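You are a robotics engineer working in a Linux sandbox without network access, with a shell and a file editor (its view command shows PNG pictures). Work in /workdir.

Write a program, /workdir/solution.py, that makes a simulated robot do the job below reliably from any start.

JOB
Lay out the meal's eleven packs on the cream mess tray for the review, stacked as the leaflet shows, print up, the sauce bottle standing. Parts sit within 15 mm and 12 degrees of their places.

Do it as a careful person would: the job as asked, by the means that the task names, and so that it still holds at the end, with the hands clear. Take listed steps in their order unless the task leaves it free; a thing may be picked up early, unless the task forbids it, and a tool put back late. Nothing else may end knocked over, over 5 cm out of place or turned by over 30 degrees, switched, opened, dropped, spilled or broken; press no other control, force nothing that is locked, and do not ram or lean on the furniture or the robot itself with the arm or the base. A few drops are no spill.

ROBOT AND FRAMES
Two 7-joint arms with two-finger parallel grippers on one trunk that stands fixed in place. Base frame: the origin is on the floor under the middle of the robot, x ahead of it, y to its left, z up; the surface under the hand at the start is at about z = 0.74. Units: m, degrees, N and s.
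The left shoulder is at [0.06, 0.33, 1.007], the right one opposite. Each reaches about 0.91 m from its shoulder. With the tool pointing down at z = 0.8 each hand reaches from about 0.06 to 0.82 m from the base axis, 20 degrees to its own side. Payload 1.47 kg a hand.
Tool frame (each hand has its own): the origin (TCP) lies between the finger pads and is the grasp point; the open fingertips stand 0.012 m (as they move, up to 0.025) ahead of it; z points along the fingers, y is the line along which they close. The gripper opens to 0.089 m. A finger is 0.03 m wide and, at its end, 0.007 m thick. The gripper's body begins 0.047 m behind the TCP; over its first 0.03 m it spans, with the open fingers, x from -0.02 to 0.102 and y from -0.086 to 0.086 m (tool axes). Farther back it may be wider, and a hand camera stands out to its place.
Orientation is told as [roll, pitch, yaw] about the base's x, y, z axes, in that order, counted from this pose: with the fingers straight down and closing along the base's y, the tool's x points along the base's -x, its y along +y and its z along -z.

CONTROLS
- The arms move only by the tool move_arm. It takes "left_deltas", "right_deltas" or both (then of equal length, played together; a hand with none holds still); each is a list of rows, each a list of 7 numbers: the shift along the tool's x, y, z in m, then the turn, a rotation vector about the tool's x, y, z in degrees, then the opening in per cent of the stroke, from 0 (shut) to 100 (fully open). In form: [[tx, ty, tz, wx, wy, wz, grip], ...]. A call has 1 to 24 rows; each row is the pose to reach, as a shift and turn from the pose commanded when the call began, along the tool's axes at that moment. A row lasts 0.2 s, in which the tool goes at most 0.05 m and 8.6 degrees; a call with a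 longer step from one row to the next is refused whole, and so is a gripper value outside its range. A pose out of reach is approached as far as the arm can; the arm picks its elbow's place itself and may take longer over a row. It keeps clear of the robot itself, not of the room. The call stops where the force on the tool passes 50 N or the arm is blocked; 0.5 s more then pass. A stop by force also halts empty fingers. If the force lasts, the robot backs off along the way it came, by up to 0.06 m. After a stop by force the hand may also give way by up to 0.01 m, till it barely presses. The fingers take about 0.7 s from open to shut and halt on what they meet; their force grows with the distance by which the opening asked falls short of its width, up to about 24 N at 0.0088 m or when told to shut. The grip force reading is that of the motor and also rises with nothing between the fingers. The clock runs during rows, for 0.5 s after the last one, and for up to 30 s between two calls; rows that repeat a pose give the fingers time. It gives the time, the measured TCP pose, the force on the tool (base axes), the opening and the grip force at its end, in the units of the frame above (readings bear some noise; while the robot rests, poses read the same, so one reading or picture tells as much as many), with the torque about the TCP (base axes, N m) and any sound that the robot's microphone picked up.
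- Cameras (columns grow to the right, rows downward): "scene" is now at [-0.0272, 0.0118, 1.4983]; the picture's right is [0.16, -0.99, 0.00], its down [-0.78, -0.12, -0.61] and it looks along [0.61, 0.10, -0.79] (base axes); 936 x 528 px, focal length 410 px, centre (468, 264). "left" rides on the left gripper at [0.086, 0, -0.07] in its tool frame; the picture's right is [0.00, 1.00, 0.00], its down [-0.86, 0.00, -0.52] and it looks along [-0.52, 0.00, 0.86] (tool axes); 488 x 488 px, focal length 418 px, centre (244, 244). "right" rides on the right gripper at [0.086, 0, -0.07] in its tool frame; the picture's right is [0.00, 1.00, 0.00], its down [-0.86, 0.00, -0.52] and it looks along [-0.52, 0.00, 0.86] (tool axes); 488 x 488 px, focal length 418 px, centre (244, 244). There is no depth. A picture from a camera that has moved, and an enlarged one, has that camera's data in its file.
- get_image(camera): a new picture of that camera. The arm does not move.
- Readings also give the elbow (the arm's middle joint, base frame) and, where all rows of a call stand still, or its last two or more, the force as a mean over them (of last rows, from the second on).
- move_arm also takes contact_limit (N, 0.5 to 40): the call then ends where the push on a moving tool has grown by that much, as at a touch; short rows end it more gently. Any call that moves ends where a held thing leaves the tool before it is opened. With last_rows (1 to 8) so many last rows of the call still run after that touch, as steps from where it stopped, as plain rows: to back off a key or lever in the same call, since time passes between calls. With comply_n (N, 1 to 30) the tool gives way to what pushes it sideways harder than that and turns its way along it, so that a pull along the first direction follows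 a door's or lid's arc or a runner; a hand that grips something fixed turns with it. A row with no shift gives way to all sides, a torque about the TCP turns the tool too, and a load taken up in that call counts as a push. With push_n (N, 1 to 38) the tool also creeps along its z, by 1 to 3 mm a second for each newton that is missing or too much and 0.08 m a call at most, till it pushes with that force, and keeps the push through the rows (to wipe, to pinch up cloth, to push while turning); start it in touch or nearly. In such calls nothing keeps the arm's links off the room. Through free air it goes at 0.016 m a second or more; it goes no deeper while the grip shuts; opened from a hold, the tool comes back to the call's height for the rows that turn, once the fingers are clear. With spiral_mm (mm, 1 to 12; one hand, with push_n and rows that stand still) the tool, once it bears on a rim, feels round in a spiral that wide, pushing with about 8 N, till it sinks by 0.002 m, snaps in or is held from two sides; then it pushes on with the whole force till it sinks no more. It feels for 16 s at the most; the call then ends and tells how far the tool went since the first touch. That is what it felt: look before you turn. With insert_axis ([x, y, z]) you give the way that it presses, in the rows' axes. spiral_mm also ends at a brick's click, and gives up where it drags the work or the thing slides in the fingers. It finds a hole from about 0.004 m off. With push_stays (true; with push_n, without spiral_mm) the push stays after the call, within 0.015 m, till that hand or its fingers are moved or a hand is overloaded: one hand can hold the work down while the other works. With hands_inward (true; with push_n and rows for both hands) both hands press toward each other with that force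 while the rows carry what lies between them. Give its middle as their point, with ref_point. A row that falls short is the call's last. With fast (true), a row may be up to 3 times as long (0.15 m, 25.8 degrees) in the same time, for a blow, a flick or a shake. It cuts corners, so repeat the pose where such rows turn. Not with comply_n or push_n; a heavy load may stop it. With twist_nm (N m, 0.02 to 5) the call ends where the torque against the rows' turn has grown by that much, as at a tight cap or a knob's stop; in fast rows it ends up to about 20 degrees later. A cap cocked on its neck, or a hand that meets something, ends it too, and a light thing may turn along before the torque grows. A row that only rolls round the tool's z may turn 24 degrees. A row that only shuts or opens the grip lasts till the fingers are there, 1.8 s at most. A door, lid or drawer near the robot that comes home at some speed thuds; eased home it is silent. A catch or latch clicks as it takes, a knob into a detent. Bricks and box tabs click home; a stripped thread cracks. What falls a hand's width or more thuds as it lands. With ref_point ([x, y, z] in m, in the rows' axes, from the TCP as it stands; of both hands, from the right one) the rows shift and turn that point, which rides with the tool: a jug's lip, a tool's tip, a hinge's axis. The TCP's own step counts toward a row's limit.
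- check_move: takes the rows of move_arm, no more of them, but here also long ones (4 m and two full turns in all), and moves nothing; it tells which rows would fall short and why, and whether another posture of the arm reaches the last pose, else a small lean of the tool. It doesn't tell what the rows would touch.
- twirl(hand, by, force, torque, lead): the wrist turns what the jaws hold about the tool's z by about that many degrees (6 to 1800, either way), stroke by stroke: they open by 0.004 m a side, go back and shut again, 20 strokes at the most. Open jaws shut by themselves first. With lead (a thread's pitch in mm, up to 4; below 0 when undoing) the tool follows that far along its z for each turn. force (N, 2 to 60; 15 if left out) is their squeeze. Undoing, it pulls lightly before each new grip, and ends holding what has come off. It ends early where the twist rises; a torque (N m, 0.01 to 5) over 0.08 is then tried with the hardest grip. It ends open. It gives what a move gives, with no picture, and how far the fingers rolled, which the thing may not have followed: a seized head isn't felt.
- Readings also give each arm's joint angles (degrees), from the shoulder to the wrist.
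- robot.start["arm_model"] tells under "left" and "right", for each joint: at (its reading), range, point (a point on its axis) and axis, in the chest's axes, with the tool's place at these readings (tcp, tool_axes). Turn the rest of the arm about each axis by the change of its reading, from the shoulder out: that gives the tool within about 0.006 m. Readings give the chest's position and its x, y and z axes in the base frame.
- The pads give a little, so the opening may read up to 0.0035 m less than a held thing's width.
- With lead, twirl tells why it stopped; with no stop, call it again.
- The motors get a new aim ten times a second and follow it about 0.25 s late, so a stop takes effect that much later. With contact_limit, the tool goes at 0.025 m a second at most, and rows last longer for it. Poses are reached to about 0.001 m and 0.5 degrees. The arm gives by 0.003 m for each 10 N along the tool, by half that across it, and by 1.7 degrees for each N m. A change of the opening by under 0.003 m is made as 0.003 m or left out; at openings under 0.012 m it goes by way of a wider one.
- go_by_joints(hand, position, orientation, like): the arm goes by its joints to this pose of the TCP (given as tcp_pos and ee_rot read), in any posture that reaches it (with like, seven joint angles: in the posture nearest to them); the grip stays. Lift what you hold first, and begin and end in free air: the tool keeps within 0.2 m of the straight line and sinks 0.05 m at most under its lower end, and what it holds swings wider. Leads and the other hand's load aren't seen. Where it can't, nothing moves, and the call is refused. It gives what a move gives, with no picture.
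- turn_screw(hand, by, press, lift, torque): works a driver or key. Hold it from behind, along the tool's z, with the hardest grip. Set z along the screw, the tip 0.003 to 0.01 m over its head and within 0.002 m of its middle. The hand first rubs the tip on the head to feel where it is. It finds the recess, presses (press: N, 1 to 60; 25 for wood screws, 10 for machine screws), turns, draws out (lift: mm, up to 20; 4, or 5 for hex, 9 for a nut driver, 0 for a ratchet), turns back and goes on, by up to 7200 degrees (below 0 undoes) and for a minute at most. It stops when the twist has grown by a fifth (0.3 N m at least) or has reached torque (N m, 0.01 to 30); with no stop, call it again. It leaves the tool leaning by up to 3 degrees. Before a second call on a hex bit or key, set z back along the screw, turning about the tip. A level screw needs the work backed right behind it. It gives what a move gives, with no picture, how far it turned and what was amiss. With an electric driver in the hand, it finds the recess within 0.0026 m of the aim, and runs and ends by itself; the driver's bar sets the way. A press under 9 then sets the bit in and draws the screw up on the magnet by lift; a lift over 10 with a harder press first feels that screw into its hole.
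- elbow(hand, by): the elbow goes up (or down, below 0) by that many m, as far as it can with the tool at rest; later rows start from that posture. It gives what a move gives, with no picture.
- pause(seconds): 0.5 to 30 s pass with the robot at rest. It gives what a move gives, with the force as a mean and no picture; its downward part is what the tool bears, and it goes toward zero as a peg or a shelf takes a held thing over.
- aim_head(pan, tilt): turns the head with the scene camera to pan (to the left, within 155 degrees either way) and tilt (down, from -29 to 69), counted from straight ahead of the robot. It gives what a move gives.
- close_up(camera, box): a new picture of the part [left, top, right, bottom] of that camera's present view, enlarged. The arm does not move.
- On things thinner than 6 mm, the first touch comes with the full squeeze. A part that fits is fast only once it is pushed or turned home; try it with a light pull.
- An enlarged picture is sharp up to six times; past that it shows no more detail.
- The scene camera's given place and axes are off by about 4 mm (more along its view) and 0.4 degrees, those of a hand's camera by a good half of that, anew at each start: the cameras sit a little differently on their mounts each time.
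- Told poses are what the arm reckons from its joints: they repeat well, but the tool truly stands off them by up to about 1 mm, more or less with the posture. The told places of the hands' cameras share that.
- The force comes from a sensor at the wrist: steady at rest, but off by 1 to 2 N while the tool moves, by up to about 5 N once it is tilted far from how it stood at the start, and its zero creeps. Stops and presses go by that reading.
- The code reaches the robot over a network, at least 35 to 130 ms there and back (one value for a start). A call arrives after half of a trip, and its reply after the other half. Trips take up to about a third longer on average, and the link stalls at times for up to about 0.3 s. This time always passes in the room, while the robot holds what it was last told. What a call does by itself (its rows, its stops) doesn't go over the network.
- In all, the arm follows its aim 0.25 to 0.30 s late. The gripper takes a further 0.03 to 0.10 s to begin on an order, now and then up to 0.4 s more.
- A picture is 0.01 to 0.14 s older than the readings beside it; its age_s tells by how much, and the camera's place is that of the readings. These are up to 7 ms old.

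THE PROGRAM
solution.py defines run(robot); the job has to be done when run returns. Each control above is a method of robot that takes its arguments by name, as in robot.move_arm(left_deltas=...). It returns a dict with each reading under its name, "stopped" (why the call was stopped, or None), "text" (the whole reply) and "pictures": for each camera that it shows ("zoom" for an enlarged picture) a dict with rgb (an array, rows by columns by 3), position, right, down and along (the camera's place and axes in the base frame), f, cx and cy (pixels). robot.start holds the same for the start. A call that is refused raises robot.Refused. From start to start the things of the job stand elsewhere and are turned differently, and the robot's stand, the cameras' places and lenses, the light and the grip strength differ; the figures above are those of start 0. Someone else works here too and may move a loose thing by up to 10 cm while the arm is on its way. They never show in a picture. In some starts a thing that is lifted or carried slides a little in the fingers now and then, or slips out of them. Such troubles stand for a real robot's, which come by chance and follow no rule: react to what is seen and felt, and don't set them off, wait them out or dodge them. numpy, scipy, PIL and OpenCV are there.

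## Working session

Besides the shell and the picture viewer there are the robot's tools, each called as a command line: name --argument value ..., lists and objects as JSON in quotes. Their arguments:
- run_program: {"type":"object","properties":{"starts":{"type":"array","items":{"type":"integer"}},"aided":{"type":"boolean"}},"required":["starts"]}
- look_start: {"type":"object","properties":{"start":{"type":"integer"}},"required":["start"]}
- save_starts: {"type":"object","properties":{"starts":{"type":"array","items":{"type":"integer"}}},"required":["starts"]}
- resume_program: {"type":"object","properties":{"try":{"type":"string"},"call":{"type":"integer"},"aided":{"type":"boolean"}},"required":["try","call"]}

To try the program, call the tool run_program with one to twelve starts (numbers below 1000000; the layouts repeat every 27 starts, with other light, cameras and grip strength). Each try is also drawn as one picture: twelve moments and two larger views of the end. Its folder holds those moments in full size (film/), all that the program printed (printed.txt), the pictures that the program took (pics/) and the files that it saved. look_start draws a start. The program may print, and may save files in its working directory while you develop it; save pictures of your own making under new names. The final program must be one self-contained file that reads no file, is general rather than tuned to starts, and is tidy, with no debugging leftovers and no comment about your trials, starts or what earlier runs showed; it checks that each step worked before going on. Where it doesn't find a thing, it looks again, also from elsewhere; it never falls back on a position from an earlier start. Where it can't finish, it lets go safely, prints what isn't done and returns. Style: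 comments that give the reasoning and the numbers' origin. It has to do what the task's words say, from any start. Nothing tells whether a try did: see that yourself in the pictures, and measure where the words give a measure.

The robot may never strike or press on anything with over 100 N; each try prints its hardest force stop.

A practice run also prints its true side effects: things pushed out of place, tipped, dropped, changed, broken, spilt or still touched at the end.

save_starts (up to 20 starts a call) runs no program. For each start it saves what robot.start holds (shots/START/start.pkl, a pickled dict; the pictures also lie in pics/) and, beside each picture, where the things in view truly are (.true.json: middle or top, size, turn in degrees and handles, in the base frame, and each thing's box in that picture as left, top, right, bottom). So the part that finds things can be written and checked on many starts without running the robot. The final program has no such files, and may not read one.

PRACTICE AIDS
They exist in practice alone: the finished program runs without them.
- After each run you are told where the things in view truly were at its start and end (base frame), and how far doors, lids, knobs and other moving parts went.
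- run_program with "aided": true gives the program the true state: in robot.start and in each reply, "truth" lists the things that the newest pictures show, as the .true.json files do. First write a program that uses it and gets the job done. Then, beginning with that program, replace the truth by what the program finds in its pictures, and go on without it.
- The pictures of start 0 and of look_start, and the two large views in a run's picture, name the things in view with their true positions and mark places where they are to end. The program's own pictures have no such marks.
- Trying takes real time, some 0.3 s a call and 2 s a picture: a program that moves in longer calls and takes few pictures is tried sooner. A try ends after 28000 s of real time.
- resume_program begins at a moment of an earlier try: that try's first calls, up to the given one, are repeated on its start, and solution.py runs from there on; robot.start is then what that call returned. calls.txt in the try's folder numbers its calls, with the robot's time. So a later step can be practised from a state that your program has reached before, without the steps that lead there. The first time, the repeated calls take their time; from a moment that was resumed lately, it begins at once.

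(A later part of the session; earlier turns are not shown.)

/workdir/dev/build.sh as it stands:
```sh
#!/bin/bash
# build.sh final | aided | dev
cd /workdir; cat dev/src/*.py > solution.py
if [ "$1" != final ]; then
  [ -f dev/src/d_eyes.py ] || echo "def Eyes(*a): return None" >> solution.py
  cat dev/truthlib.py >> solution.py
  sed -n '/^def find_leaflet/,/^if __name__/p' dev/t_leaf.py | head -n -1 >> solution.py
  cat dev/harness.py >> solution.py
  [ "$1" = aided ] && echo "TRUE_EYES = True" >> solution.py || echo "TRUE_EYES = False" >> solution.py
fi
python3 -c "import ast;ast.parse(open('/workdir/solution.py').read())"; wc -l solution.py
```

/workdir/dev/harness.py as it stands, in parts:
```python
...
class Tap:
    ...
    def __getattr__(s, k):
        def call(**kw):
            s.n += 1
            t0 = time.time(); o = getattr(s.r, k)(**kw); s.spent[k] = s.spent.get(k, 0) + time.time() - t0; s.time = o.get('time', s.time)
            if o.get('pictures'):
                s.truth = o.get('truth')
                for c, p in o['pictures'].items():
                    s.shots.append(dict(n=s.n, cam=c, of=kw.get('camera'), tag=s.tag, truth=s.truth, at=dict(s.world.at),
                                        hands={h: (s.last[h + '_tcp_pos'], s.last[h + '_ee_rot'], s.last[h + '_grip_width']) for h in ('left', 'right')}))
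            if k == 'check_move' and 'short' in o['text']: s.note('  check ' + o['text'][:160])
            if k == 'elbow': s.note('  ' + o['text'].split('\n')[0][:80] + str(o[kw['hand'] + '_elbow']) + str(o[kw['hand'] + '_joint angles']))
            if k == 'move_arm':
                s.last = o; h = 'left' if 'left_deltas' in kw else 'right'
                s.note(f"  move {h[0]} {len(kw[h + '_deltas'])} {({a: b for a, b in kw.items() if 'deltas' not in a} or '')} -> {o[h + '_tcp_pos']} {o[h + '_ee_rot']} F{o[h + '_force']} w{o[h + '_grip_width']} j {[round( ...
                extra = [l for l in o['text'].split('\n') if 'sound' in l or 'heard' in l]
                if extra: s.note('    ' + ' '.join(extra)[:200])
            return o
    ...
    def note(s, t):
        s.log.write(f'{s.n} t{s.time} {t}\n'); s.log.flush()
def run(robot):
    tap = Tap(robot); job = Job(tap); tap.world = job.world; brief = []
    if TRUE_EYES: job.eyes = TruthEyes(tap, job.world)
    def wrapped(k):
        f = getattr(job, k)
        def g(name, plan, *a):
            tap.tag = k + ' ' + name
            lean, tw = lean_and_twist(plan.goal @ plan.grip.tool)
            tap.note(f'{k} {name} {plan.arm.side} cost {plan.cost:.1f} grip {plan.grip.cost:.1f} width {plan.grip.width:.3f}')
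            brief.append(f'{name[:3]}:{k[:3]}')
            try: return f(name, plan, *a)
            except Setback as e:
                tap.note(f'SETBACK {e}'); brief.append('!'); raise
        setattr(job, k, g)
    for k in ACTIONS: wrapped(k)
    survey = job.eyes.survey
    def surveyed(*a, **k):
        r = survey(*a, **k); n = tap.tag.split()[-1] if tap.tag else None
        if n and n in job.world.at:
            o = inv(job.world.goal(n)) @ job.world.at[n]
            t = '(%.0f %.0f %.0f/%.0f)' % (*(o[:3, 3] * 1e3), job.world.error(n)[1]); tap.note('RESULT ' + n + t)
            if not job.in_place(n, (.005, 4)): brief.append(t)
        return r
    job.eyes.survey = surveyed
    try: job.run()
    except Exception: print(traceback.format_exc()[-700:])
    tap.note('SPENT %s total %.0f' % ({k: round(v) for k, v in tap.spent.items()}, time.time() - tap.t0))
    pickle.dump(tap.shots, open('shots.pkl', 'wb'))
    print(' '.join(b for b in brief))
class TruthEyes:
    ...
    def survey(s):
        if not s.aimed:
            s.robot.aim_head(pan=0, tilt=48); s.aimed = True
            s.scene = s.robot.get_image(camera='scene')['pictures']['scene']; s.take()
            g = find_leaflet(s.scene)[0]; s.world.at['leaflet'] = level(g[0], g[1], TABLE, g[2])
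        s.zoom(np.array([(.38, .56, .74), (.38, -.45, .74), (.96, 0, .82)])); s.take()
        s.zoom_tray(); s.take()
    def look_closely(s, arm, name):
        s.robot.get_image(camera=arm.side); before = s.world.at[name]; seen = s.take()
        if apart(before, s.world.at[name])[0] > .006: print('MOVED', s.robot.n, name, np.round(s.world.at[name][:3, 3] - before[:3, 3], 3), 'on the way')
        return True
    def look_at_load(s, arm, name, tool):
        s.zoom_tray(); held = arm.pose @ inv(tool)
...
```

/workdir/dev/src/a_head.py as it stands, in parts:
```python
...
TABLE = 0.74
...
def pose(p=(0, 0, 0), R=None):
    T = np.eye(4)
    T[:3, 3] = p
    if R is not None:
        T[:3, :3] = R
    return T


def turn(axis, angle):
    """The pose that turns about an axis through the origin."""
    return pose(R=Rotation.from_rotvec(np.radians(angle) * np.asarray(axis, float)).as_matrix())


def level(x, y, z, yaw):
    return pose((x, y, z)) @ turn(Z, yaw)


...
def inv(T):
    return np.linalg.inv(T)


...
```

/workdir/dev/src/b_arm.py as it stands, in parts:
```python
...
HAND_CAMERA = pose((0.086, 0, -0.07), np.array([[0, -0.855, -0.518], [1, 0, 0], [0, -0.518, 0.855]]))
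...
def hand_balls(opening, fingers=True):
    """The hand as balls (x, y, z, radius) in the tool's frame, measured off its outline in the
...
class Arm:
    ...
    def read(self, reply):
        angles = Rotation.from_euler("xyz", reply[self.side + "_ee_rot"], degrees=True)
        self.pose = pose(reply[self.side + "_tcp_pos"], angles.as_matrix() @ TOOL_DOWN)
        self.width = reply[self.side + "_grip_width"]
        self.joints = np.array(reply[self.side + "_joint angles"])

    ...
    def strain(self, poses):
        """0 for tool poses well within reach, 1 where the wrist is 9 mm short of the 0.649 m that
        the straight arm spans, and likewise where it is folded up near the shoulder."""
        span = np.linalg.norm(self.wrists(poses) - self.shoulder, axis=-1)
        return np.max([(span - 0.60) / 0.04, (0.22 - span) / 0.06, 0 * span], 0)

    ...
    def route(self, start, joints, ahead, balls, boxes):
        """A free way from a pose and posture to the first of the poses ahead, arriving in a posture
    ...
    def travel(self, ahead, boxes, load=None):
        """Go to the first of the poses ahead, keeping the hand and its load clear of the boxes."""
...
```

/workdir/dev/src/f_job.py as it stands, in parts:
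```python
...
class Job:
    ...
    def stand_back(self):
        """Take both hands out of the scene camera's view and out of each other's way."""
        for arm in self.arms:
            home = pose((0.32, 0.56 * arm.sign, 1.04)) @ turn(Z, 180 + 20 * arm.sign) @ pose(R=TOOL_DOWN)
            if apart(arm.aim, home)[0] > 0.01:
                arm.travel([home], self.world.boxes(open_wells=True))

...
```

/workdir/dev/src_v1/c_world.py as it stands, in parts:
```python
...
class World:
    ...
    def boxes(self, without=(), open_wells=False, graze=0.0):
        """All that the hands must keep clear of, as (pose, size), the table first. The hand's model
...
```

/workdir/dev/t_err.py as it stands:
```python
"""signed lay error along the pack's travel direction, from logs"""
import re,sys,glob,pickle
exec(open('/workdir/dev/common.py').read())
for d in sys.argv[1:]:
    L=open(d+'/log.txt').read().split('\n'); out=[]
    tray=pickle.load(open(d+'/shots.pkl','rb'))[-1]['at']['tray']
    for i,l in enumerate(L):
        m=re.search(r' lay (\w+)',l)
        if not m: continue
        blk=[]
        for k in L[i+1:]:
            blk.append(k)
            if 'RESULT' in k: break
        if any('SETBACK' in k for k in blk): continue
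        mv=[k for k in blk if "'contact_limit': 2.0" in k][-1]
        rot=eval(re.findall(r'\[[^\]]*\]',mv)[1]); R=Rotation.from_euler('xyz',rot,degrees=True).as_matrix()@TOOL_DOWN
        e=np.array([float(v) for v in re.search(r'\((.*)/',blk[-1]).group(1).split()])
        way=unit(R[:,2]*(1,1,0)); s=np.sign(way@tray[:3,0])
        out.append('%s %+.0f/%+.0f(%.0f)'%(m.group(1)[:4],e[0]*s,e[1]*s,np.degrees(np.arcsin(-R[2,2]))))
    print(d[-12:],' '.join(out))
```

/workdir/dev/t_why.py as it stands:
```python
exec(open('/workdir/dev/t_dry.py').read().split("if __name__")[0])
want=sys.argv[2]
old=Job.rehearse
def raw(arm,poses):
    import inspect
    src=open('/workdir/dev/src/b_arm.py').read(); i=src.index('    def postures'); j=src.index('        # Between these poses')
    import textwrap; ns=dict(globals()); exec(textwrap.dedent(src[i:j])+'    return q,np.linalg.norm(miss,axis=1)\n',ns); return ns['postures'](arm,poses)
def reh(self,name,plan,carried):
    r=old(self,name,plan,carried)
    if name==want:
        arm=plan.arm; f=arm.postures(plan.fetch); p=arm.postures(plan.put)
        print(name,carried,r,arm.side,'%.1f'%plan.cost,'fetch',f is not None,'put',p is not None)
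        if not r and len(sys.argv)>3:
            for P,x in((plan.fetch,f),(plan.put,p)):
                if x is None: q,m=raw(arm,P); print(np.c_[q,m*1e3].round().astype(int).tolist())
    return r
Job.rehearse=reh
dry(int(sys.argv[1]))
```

```bash
cd /workdir/dev; python3 - <<'E'
s=open('harness.py').read()
s=s.replace("job.eyes = TruthEyes(tap, job.world)","job.eyes = TruthEyes(tap, job.world); job.eyes.job = job")
s=s.replace("""s.world.at['leaflet'] = level(g[0], g[1], TABLE, g[2])
""","""s.world.at['leaflet'] = level(g[0], g[1], TABLE, g[2])
            for arm in s.job.arms:
                p = s.world.at['tray'][:3, 3]; out = p - arm.shoulder
                for tilt in (0, 12, 24):
                    T = level(*p, np.degrees(np.arctan2(out[1], out[0]))) @ turn(Y, -tilt) @ pose(Z * .42, np.array([-Y, -X, -Z]).T) @ inv(HAND_CAMERA)
                    if arm.strain(T) < .8 and arm.route(arm.aim, arm.joints, [T], hand_balls(arm.width), s.world.boxes()): break
                s.robot.tag = 'tray'; arm.travel([T], s.world.boxes()); s.robot.get_image(camera=arm.side); s.robot.tag = ''; s.job.stand_back()
""")
s=s.replace("""            if k == 'check_move' and 'short' in o['text']: s.note('  check ' + o['text'][:160])
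            if k == 'elbow': s.note('  ' + o['text'].split('\\n')[0][:80] + str(o[kw['hand'] + '_elbow']) + str(o[kw['hand'] + '_joint angles']))
""","""            if k == 'go_by_joints':
                s.last = o; h = kw['hand']; s.note(f"  swing {h[0]} -> {o[h + '_tcp_pos']} {o[h + '_ee_rot']} w{o[h + '_grip_width']} j {[round(v) for v in o[h + '_joint angles']]} off {np.abs(np.subtract(o[h + '_joint angles'], kw['like'])).max():.0f} {o['stopped'] or ''}")
                extra = [l for l in o['text'].split('\\n') if 'sound' in l or 'heard' in l]
                if extra: s.note('    ' + ' '.join(extra)[:200])
""").replace("_joint angles'][4:]]","_joint angles']]")
open('harness.py','w').write(s)
E
./build.sh aided
```

```text
1024 solution.py
```

run_program --starts '[58,62,41,73,74,32,38,33]' --aided true

```text
start 58: the program ran to its end; ended at 24 s after 17 calls; force stops 0; side effects: none; picture: runs/017_start58/film.png
truly, at the start (base frame, m): mess tray middle [0.584, -0.016, 0.749], turned -27.0 degrees; stew carton middle [0.582, -0.409, 0.809], turned -98.0 degrees; heater sleeve middle [0.588, -0.362, 0.806], turned -98.0 degrees; raisin pouch middle [0.658, -0.277, 0.802], turned -98.0 degrees; cake pouch middle [0.543, -0.261, 0.802], turned -98.0 degrees; sundries pack middle [0.594, -0.316, 0.798], turned -98.0 degrees; cracker pouch middle [0.7, 0.28, 0.791], turned -88.0 degrees; jam pouch middle [0.49, 0.27, 0.748], turned 62.0 degrees; mint roll middle [0.6, 0.403, 0.749], turned -140.0 degrees; orange drink sachet middle [0.702, 0.233, 0.787], turned -88.0 degrees; match box middle [0.801, 0.354, 0.748], turned -170.0 degrees; mini sauce bottle middle [0.649, 0.336, 0.772], turned 23.0 degrees; pouch rack middle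 [0.591, -0.339, 0.764], turned -98.0 degrees; pouch rack middle [0.701, 0.256, 0.764], turned -88.0 degrees
truly, at the end (base frame, m): mess tray middle [0.584, -0.016, 0.749], turned -27.0 degrees; stew carton middle [0.582, -0.409, 0.809], turned -98.0 degrees; heater sleeve middle [0.588, -0.362, 0.806], turned -98.0 degrees; raisin pouch middle [0.658, -0.277, 0.802], turned -98.0 degrees; cake pouch middle [0.543, -0.261, 0.802], turned -98.0 degrees; sundries pack middle [0.594, -0.316, 0.798], turned -98.0 degrees; cracker pouch middle [0.7, 0.28, 0.791], turned -88.0 degrees; jam pouch middle [0.49, 0.27, 0.748], turned 62.0 degrees; mint roll middle [0.6, 0.403, 0.749], turned -140.0 degrees; orange drink sachet middle [0.702, 0.233, 0.787], turned -88.0 degrees; match box middle [0.801, 0.354, 0.748], turned -170.0 degrees; mini sauce bottle middle [0.649, 0.336, 0.772], turned 23.0 degrees
Traceback (most recent call last):
  File "solution.py", line 978, in run
    try: job.run()
         ~~~~~~~^^
  File "solution.py", line 878, in run
    if not self.place(name):
           ~~~~~~~~~~^^^^^^
  File "solution.py", line 866, in place
    action(name, plan)
    ~~~~~~^^^^^^^^^^^^
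  File "solution.py", line 961, in g
    lean, tw = lean_and_twist(plan.goal @ plan.grip.tool)
               ^^^^^^^^^^^^^^
NameError: name 'lean_and_twist' is not defined

start 62: the program ran to its end; ended at 23 s after 16 calls; force stops 0; side effects: none; picture: runs/017_start62/film.png
truly, at the start (base frame, m): mess tray middle [0.607, -0.05, 0.749], turned -1.0 degrees; stew carton middle [0.612, -0.384, 0.809], turned -76.0 degrees; heater sleeve middle [0.6, -0.339, 0.806], turned -76.0 degrees; raisin pouch middle [0.634, -0.233, 0.802], turned -76.0 degrees; cake pouch middle [0.521, -0.262, 0.802], turned -76.0 degrees; sundries pack middle [0.589, -0.293, 0.798], turned -76.0 degrees; cracker pouch middle [0.702, 0.228, 0.791], turned -62.0 degrees; jam pouch middle [0.478, 0.228, 0.748], turned -102.0 degrees; mint roll middle [0.886, 0.148, 0.749], turned -132.0 degrees; orange drink sachet middle [0.725, 0.187, 0.787], turned -62.0 degrees; match box middle [0.663, 0.348, 0.748], turned 144.0 degrees; mini sauce bottle middle [0.775, 0.394, 0.772], turned -147.0 degrees; pouch rack middle [0.595, -0.316, 0.764], turned -76.0 degrees; pouch rack middle [0.713, 0.208, 0.764], turned -62.0 degrees
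truly, at the end (base frame, m): mess tray middle [0.607, -0.05, 0.749], turned -1.0 degrees; stew carton middle [0.612, -0.384, 0.809], turned -76.0 degrees; heater sleeve middle [0.6, -0.339, 0.806], turned -76.0 degrees; raisin pouch middle [0.634, -0.233, 0.802], turned -76.0 degrees; cake pouch middle [0.521, -0.262, 0.802], turned -76.0 degrees; sundries pack middle [0.589, -0.293, 0.798], turned -76.0 degrees; cracker pouch middle [0.702, 0.228, 0.791], turned -62.0 degrees; jam pouch middle [0.478, 0.228, 0.748], turned -102.0 degrees; mint roll middle [0.886, 0.148, 0.749], turned -132.0 degrees; orange drink sachet middle [0.725, 0.187, 0.787], turned -62.0 degrees; match box middle [0.663, 0.348, 0.748], turned 144.0 degrees; mini sauce bottle middle [0.775, 0.394, 0.772], turned -147.0 degrees
Traceback (most recent call last):
  File "solution.py", line 978, in run
    try: job.run()
         ~~~~~~~^^
  File "solution.py", line 878, in run
    if not self.place(name):
           ~~~~~~~~~~^^^^^^
  File "solution.py", line 866, in place
    action(name, plan)
    ~~~~~~^^^^^^^^^^^^
  File "solution.py", line 961, in g
    lean, tw = lean_and_twist(plan.goal @ plan.grip.tool)
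               ^^^^^^^^^^^^^^
NameError: name 'lean_and_twist' is not defined

start 41: the program ran to its end; ended at 23 s after 14 calls; force stops 0; side effects: none; picture: runs/017_start41/film.png
truly, at the start (base frame, m): mess tray middle [0.613, -0.053, 0.749], turned -175.0 degrees; stew carton middle [0.678, -0.401, 0.809], turned -100.0 degrees; heater sleeve middle [0.685, -0.355, 0.806], turned -100.0 degrees; raisin pouch middle [0.757, -0.271, 0.802], turned -100.0 degrees; cake pouch middle [0.643, -0.253, 0.802], turned -100.0 degrees; sundries pack middle [0.693, -0.309, 0.798], turned -100.0 degrees; cracker pouch middle [0.61, 0.22, 0.791], turned -96.0 degrees; jam pouch middle [0.92, 0.332, 0.748], turned 112.0 degrees; mint roll middle [0.794, 0.178, 0.749], turned -10.0 degrees; orange drink sachet middle [0.605, 0.173, 0.787], turned -96.0 degrees; match box middle [0.706, 0.304, 0.748], turned 55.0 degrees; mini sauce bottle middle [0.813, 0.258, 0.772], turned 109.0 degrees
truly, at the end (base frame, m): mess tray middle [0.613, -0.053, 0.749], turned -175.0 degrees; stew carton middle [0.678, -0.401, 0.809], turned -100.0 degrees; heater sleeve middle [0.685, -0.355, 0.806], turned -100.0 degrees; raisin pouch middle [0.757, -0.271, 0.802], turned -100.0 degrees; cake pouch middle [0.643, -0.253, 0.802], turned -100.0 degrees; sundries pack middle [0.693, -0.309, 0.798], turned -100.0 degrees; cracker pouch middle [0.61, 0.22, 0.791], turned -96.0 degrees; jam pouch middle [0.92, 0.332, 0.748], turned 112.0 degrees; mint roll middle [0.794, 0.178, 0.749], turned -10.0 degrees; orange drink sachet middle [0.605, 0.173, 0.787], turned -96.0 degrees; match box middle [0.706, 0.304, 0.748], turned 55.0 degrees; mini sauce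 bottle middle [0.813, 0.258, 0.772], turned 109.0 degrees
Traceback (most recent call last):
  File "solution.py", line 978, in run
    try: job.run()
         ~~~~~~~^^
  File "solution.py", line 878, in run
    if not self.place(name):
           ~~~~~~~~~~^^^^^^
  File "solution.py", line 866, in place
    action(name, plan)
    ~~~~~~^^^^^^^^^^^^
  File "solution.py", line 961, in g
    lean, tw = lean_and_twist(plan.goal @ plan.grip.tool)
               ^^^^^^^^^^^^^^
NameError: name 'lean_and_twist' is not defined

start 73: the program ran to its end; ended at 25 s after 16 calls; force stops 0; side effects: none; picture: runs/017_start73/film.png
truly, at the start (base frame, m): mess tray middle [0.61, -0.139, 0.749], turned -177.0 degrees; stew carton middle [0.678, -0.443, 0.809], turned -90.0 degrees; heater sleeve middle [0.678, -0.396, 0.806], turned -90.0 degrees; raisin pouch middle [0.735, -0.302, 0.802], turned -90.0 degrees; cake pouch middle [0.619, -0.303, 0.802], turned -90.0 degrees; sundries pack middle [0.678, -0.349, 0.798], turned -90.0 degrees; cracker pouch middle [0.742, 0.274, 0.791], turned -91.0 degrees; jam pouch middle [0.576, 0.294, 0.748], turned 84.0 degrees; mint roll middle [0.513, 0.039, 0.749], turned 157.0 degrees; orange drink sachet middle [0.741, 0.227, 0.787], turned -91.0 degrees; match box middle [0.896, 0.339, 0.748], turned -156.0 degrees; mini sauce bottle middle [0.728, 0.055, 0.772], turned 146.0 degrees; pouch rack middle [0.678, -0.373, 0.764], turned -90.0 degrees
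truly, at the end (base frame, m): mess tray middle [0.61, -0.139, 0.749], turned -177.0 degrees; stew carton middle [0.678, -0.443, 0.809], turned -90.0 degrees; heater sleeve middle [0.678, -0.396, 0.806], turned -90.0 degrees; raisin pouch middle [0.735, -0.302, 0.802], turned -90.0 degrees; cake pouch middle [0.619, -0.303, 0.802], turned -90.0 degrees; sundries pack middle [0.678, -0.349, 0.798], turned -90.0 degrees; cracker pouch middle [0.742, 0.274, 0.791], turned -91.0 degrees; jam pouch middle [0.576, 0.294, 0.748], turned 84.0 degrees; mint roll middle [0.513, 0.039, 0.749], turned 157.0 degrees; orange drink sachet middle [0.741, 0.227, 0.787], turned -91.0 degrees; match box middle [0.896, 0.339, 0.748], turned -156.0 degrees; mini sauce bottle middle [0.728, 0.055, 0.772], turned 146.0 degrees
Traceback (most recent call last):
  File "solution.py", line 978, in run
    try: job.run()
         ~~~~~~~^^
  File "solution.py", line 878, in run
    if not self.place(name):
           ~~~~~~~~~~^^^^^^
  File "solution.py", line 866, in place
    action(name, plan)
    ~~~~~~^^^^^^^^^^^^
  File "solution.py", line 961, in g
    lean, tw = lean_and_twist(plan.goal @ plan.grip.tool)
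               ^^^^^^^^^^^^^^
NameError: name 'lean_and_twist' is not defined

start 74: the program ran to its end; ended at 26 s after 17 calls; force stops 0; side effects: none; picture: runs/017_start74/film.png
truly, at the start (base frame, m): mess tray middle [0.513, -0.056, 0.749], turned -12.0 degrees; stew carton middle [0.698, -0.419, 0.809], turned -90.0 degrees; heater sleeve middle [0.698, -0.372, 0.806], turned -90.0 degrees; raisin pouch middle [0.755, -0.277, 0.802], turned -90.0 degrees; cake pouch middle [0.639, -0.278, 0.802], turned -90.0 degrees; sundries pack middle [0.697, -0.325, 0.798], turned -90.0 degrees; cracker pouch middle [0.507, 0.259, 0.791], turned -127.0 degrees; jam pouch middle [0.531, 0.411, 0.748], turned 6.0 degrees; mint roll middle [0.683, 0.128, 0.749], turned -177.0 degrees; orange drink sachet middle [0.479, 0.222, 0.787], turned -127.0 degrees; mini sauce bottle middle [0.867, 0.249, 0.772], turned -112.0 degrees; pouch rack middle [0.493, 0.24, 0.764], turned -127.0 degrees
truly, at the end (base frame, m): mess tray middle [0.513, -0.056, 0.749], turned -12.0 degrees; stew carton middle [0.698, -0.419, 0.809], turned -90.0 degrees; heater sleeve middle [0.698, -0.372, 0.806], turned -90.0 degrees; raisin pouch middle [0.755, -0.277, 0.802], turned -90.0 degrees; cake pouch middle [0.639, -0.278, 0.802], turned -90.0 degrees; sundries pack middle [0.697, -0.325, 0.798], turned -90.0 degrees; cracker pouch middle [0.507, 0.259, 0.791], turned -127.0 degrees; jam pouch middle [0.531, 0.411, 0.748], turned 6.0 degrees; mint roll middle [0.683, 0.128, 0.749], turned -177.0 degrees; orange drink sachet middle [0.479, 0.222, 0.787], turned -127.0 degrees; match box middle [0.722, 0.475, 0.748], turned 96.0 degrees; mini sauce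 bottle middle [0.867, 0.249, 0.772], turned -112.0 degrees
Traceback (most recent call last):
  File "solution.py", line 978, in run
    try: job.run()
         ~~~~~~~^^
  File "solution.py", line 878, in run
    if not self.place(name):
           ~~~~~~~~~~^^^^^^
  File "solution.py", line 866, in place
    action(name, plan)
    ~~~~~~^^^^^^^^^^^^
  File "solution.py", line 961, in g
    lean, tw = lean_and_twist(plan.goal @ plan.grip.tool)
               ^^^^^^^^^^^^^^
NameError: name 'lean_and_twist' is not defined

start 32: the program ran to its end; ended at 24 s after 15 calls; force stops 0; side effects: none; picture: runs/017_start32/film.png
truly, at the start (base frame, m): mess tray middle [0.616, 0.008, 0.749], turned -176.0 degrees; stew carton middle [0.693, -0.393, 0.809], turned -75.0 degrees; heater sleeve middle [0.68, -0.348, 0.806], turned -75.0 degrees; raisin pouch middle [0.711, -0.242, 0.802], turned -75.0 degrees; cake pouch middle [0.599, -0.273, 0.802], turned -75.0 degrees; sundries pack middle [0.668, -0.303, 0.798], turned -75.0 degrees; cracker pouch middle [0.725, 0.266, 0.791], turned -88.0 degrees; jam pouch middle [0.748, 0.357, 0.748], turned -29.0 degrees; mint roll middle [0.557, 0.321, 0.749], turned 114.0 degrees; orange drink sachet middle [0.727, 0.219, 0.787], turned -88.0 degrees; match box middle [0.893, 0.379, 0.748], turned -13.0 degrees; mini sauce bottle middle [0.857, 0.444, 0.772], turned -25.0 degrees; pouch rack middle [0.674, -0.326, 0.764], turned -75.0 degrees
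truly, at the end (base frame, m): mess tray middle [0.616, 0.008, 0.749], turned -176.0 degrees; stew carton middle [0.693, -0.393, 0.809], turned -75.0 degrees; heater sleeve middle [0.68, -0.348, 0.806], turned -75.0 degrees; raisin pouch middle [0.711, -0.242, 0.802], turned -75.0 degrees; cake pouch middle [0.599, -0.273, 0.802], turned -75.0 degrees; sundries pack middle [0.668, -0.303, 0.798], turned -75.0 degrees; cracker pouch middle [0.725, 0.266, 0.791], turned -88.0 degrees; jam pouch middle [0.748, 0.357, 0.748], turned -29.0 degrees; mint roll middle [0.557, 0.321, 0.749], turned 114.0 degrees; orange drink sachet middle [0.727, 0.219, 0.787], turned -88.0 degrees; match box middle [0.893, 0.379, 0.748], turned -13.0 degrees; mini sauce bottle middle [0.857, 0.444, 0.772], turned -25.0 degrees
Traceback (most recent call last):
  File "solution.py", line 978, in run
    try: job.run()
         ~~~~~~~^^
  File "solution.py", line 878, in run
    if not self.place(name):
           ~~~~~~~~~~^^^^^^
  File "solution.py", line 866, in place
    action(name, plan)
    ~~~~~~^^^^^^^^^^^^
  File "solution.py", line 961, in g
    lean, tw = lean_and_twist(plan.goal @ plan.grip.tool)
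               ^^^^^^^^^^^^^^
NameError: name 'lean_and_twist' is not defined

start 38: the program ran to its end; ended at 28 s after 17 calls; force stops 0; side effects: none; picture: runs/017_start38/film.png
truly, at the start (base frame, m): mess tray middle [0.515, -0.034, 0.749], turned -13.0 degrees; stew carton middle [0.477, -0.44, 0.809], turned -113.0 degrees; heater sleeve middle [0.495, -0.397, 0.806], turned -113.0 degrees; raisin pouch middle [0.584, -0.332, 0.802], turned -113.0 degrees; cake pouch middle [0.476, -0.288, 0.802], turned -113.0 degrees; sundries pack middle [0.512, -0.353, 0.798], turned -113.0 degrees; cracker pouch middle [0.623, 0.215, 0.791], turned -88.0 degrees; jam pouch middle [0.463, 0.3, 0.748], turned -102.0 degrees; mint roll middle [0.591, 0.3, 0.749], turned -119.0 degrees; orange drink sachet middle [0.624, 0.168, 0.787], turned -88.0 degrees; match box middle [0.742, 0.363, 0.748], turned 129.0 degrees; mini sauce bottle middle [0.857, 0.289, 0.772], turned -78.0 degrees; pouch rack middle [0.504, -0.375, 0.764], turned -112.0 degrees
truly, at the end (base frame, m): mess tray middle [0.515, -0.034, 0.749], turned -13.0 degrees; stew carton middle [0.477, -0.44, 0.809], turned -113.0 degrees; heater sleeve middle [0.495, -0.397, 0.806], turned -113.0 degrees; raisin pouch middle [0.584, -0.332, 0.802], turned -113.0 degrees; cake pouch middle [0.476, -0.288, 0.802], turned -113.0 degrees; sundries pack middle [0.512, -0.353, 0.798], turned -113.0 degrees; cracker pouch middle [0.623, 0.215, 0.791], turned -88.0 degrees; jam pouch middle [0.463, 0.3, 0.748], turned -102.0 degrees; mint roll middle [0.591, 0.3, 0.749], turned -119.0 degrees; orange drink sachet middle [0.624, 0.168, 0.787], turned -88.0 degrees; match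 box middle [0.742, 0.363, 0.748], turned 129.0 degrees; mini sauce bottle middle [0.857, 0.289, 0.772], turned -78.0 degrees; pouch rack middle [0.504, -0.375, 0.764], turned -112.0 degrees
Traceback (most recent call last):
  File "solution.py", line 978, in run
    try: job.run()
         ~~~~~~~^^
  File "solution.py", line 878, in run
    if not self.place(name):
           ~~~~~~~~~~^^^^^^
  File "solution.py", line 866, in place
    action(name, plan)
    ~~~~~~^^^^^^^^^^^^
  File "solution.py", line 961, in g
    lean, tw = lean_and_twist(plan.goal @ plan.grip.tool)
               ^^^^^^^^^^^^^^
NameError: name 'lean_and_twist' is not defined

start 33: the program ran to its end; ended at 24 s after 15 calls; force stops 0; side effects: none; picture: runs/017_start33/film.png
truly, at the start (base frame, m): mess tray middle [0.665, 0.042, 0.749], turned -84.0 degrees; stew carton middle [0.602, -0.356, 0.809], turned -83.0 degrees; heater sleeve middle [0.596, -0.31, 0.806], turned -83.0 degrees; raisin pouch middle [0.641, -0.209, 0.802], turned -83.0 degrees; cake pouch middle [0.526, -0.225, 0.802], turned -83.0 degrees; sundries pack middle [0.59, -0.263, 0.798], turned -83.0 degrees; cracker pouch middle [0.714, 0.38, 0.791], turned -107.0 degrees; jam pouch middle [0.535, 0.44, 0.748], turned 49.0 degrees; mint roll middle [0.862, 0.337, 0.749], turned 44.0 degrees; orange drink sachet middle [0.7, 0.335, 0.787], turned -107.0 degrees; match box middle [0.849, 0.474, 0.748], turned 32.0 degrees; mini sauce bottle middle [0.671, 0.52, 0.772], turned 68.0 degrees; pouch rack middle [0.593, -0.286, 0.764], turned -82.0 degrees
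truly, at the end (base frame, m): mess tray middle [0.665, 0.042, 0.749], turned -84.0 degrees; stew carton middle [0.602, -0.356, 0.809], turned -83.0 degrees; heater sleeve middle [0.596, -0.31, 0.806], turned -83.0 degrees; raisin pouch middle [0.641, -0.209, 0.802], turned -83.0 degrees; cake pouch middle [0.526, -0.225, 0.802], turned -83.0 degrees; sundries pack middle [0.59, -0.263, 0.798], turned -83.0 degrees; cracker pouch middle [0.714, 0.38, 0.791], turned -107.0 degrees; jam pouch middle [0.535, 0.44, 0.748], turned 49.0 degrees; mint roll middle [0.862, 0.337, 0.749], turned 44.0 degrees; orange drink sachet middle [0.7, 0.335, 0.787], turned -107.0 degrees; match box middle [0.849, 0.474, 0.748], turned 32.0 degrees; mini sauce bottle middle [0.671, 0.52, 0.772], turned 68.0 degrees
Traceback (most recent call last):
  File "solution.py", line 978, in run
    try: job.run()
         ~~~~~~~^^
  File "solution.py", line 878, in run
    if not self.place(name):
           ~~~~~~~~~~^^^^^^
  File "solution.py", line 866, in place
    action(name, plan)
    ~~~~~~^^^^^^^^^^^^
  File "solution.py", line 961, in g
    lean, tw = lean_and_twist(plan.goal @ plan.grip.tool)
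               ^^^^^^^^^^^^^^
NameError: name 'lean_and_twist' is not defined
```

```bash
cd /workdir/dev; sed -i '/lean, tw = lean_and_twist/d' harness.py; cat > lint.py <<'E'
import ast,builtins,symtable,sys,re
src=open('/workdir/solution.py').read(); top=symtable.symtable(src,'s','exec')
defined={s.get_name() for s in top.get_symbols() if s.is_assigned() or s.is_imported() or s.is_namespace()}|set(dir(builtins))
def walk(t):
    for s in t.get_symbols():
        if s.is_global() and s.is_referenced() and s.get_name() not in defined: print('UNDEFINED',s.get_name(),'in',t.get_name())
    for c in t.get_children(): walk(c)
walk(top)
tree=ast.parse(src)
attrs={n.attr for n in ast.walk(tree) if isinstance(n,ast.Attribute) and isinstance(n.ctx,ast.Store)}|{n.name for n in ast.walk(tree) if isinstance(n,ast.FunctionDef)}
for n in ast.walk(tree):
    if isinstance(n,ast.Attribute) and isinstance(n.value,ast.Name) and n.value.id in('self','arm','world','view') and n.attr not in attrs: print('ATTR?',n.value.id,n.attr,n.lineno)
if len(sys.argv)>1:
    for d in sorted(defined-set(dir(builtins))|{n.name for n in ast.walk(tree) if isinstance(n,ast.FunctionDef)}):
        if len(re.findall(r'\b'+d+r'\b',src))<2: print('unused',d)
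    print('long lines',[i+1 for i,l in enumerate(src.split('\n')) if len(l)>120])
E
sed -i 's#^python3 -c.*#python3 dev/lint.py $2; wc -l solution.py#' build.sh; ./build.sh aided; grep -h "swing" ../runs/017_start58/log.txt | cut -c1-150
```

```text
1023 solution.py
1 t2.1   swing l -> [0.4122, 0.4, 1.0549] [-0.2, 0.2, 100.0] w0.0889 j [-1, -24, -8, 126, -3, 78, -88] off 1 
2 t4.2   swing l -> [0.3199, 0.5604, 1.0403] [0.2, 0.1, -159.8] w0.0889 j [-40, -26, -1, 130, 0, 76, -21] off 1 
3 t6.3   swing r -> [0.4268, -0.391, 1.0495] [1.5, 1.6, -99.8] w0.0889 j [20, -25, -25, 125, -9, 76, -81] off 1 
4 t8.3   swing r -> [0.3196, -0.5601, 1.0397] [-0.2, 0.1, 159.9] w0.0889 j [-40, -26, -2, 130, 0, 76, -21] off 2 
7 t11.6   swing l -> [0.5337, 0.3621, 1.0474] [-3.1, 15.2, 172.9] w0.0889 j [-4, -13, 0, 122, 0, 55, -10] off 1 
8 t13.1   swing l -> [0.5524, 0.0032, 1.0558] [-0.5, 31.0, 146.5] w0.0889 j [29, 0, 4, 114, -1, 35, 1] off 4 
10 t15.6   swing l -> [0.5341, 0.3625, 1.0476] [-3.5, 15.4, 172.7] w0.0889 j [-6, -13, 2, 122, 0, 55, -11] off 1 
11 t17.0   swing l -> [0.3199, 0.5597, 1.04] [0.1, 0.3, -159.8] w0.0889 j [-40, -26, -2, 130, 0, 76, -21] off 2 
12 t18.6   swing r -> [0.525, -0.3718, 1.0455] [3.3, 15.1, -174.3] w0.0889 j [-4, -14, -1, 124, -1, 55, -10] off 1 
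13 t20.8   swing r -> [0.5526, -0.0363, 1.0552] [0.1, 31.1, -149.0] w0.0889 j [28, -3, 2, 118, 0, 34, 0] off 3 
15 t23.9   swing r -> [0.3206, -0.5597, 1.0394] [0.1, 0.0, 160.0] w0.0889 j [-40, -26, -1, 130, -1, 76, -21] off 2 
```

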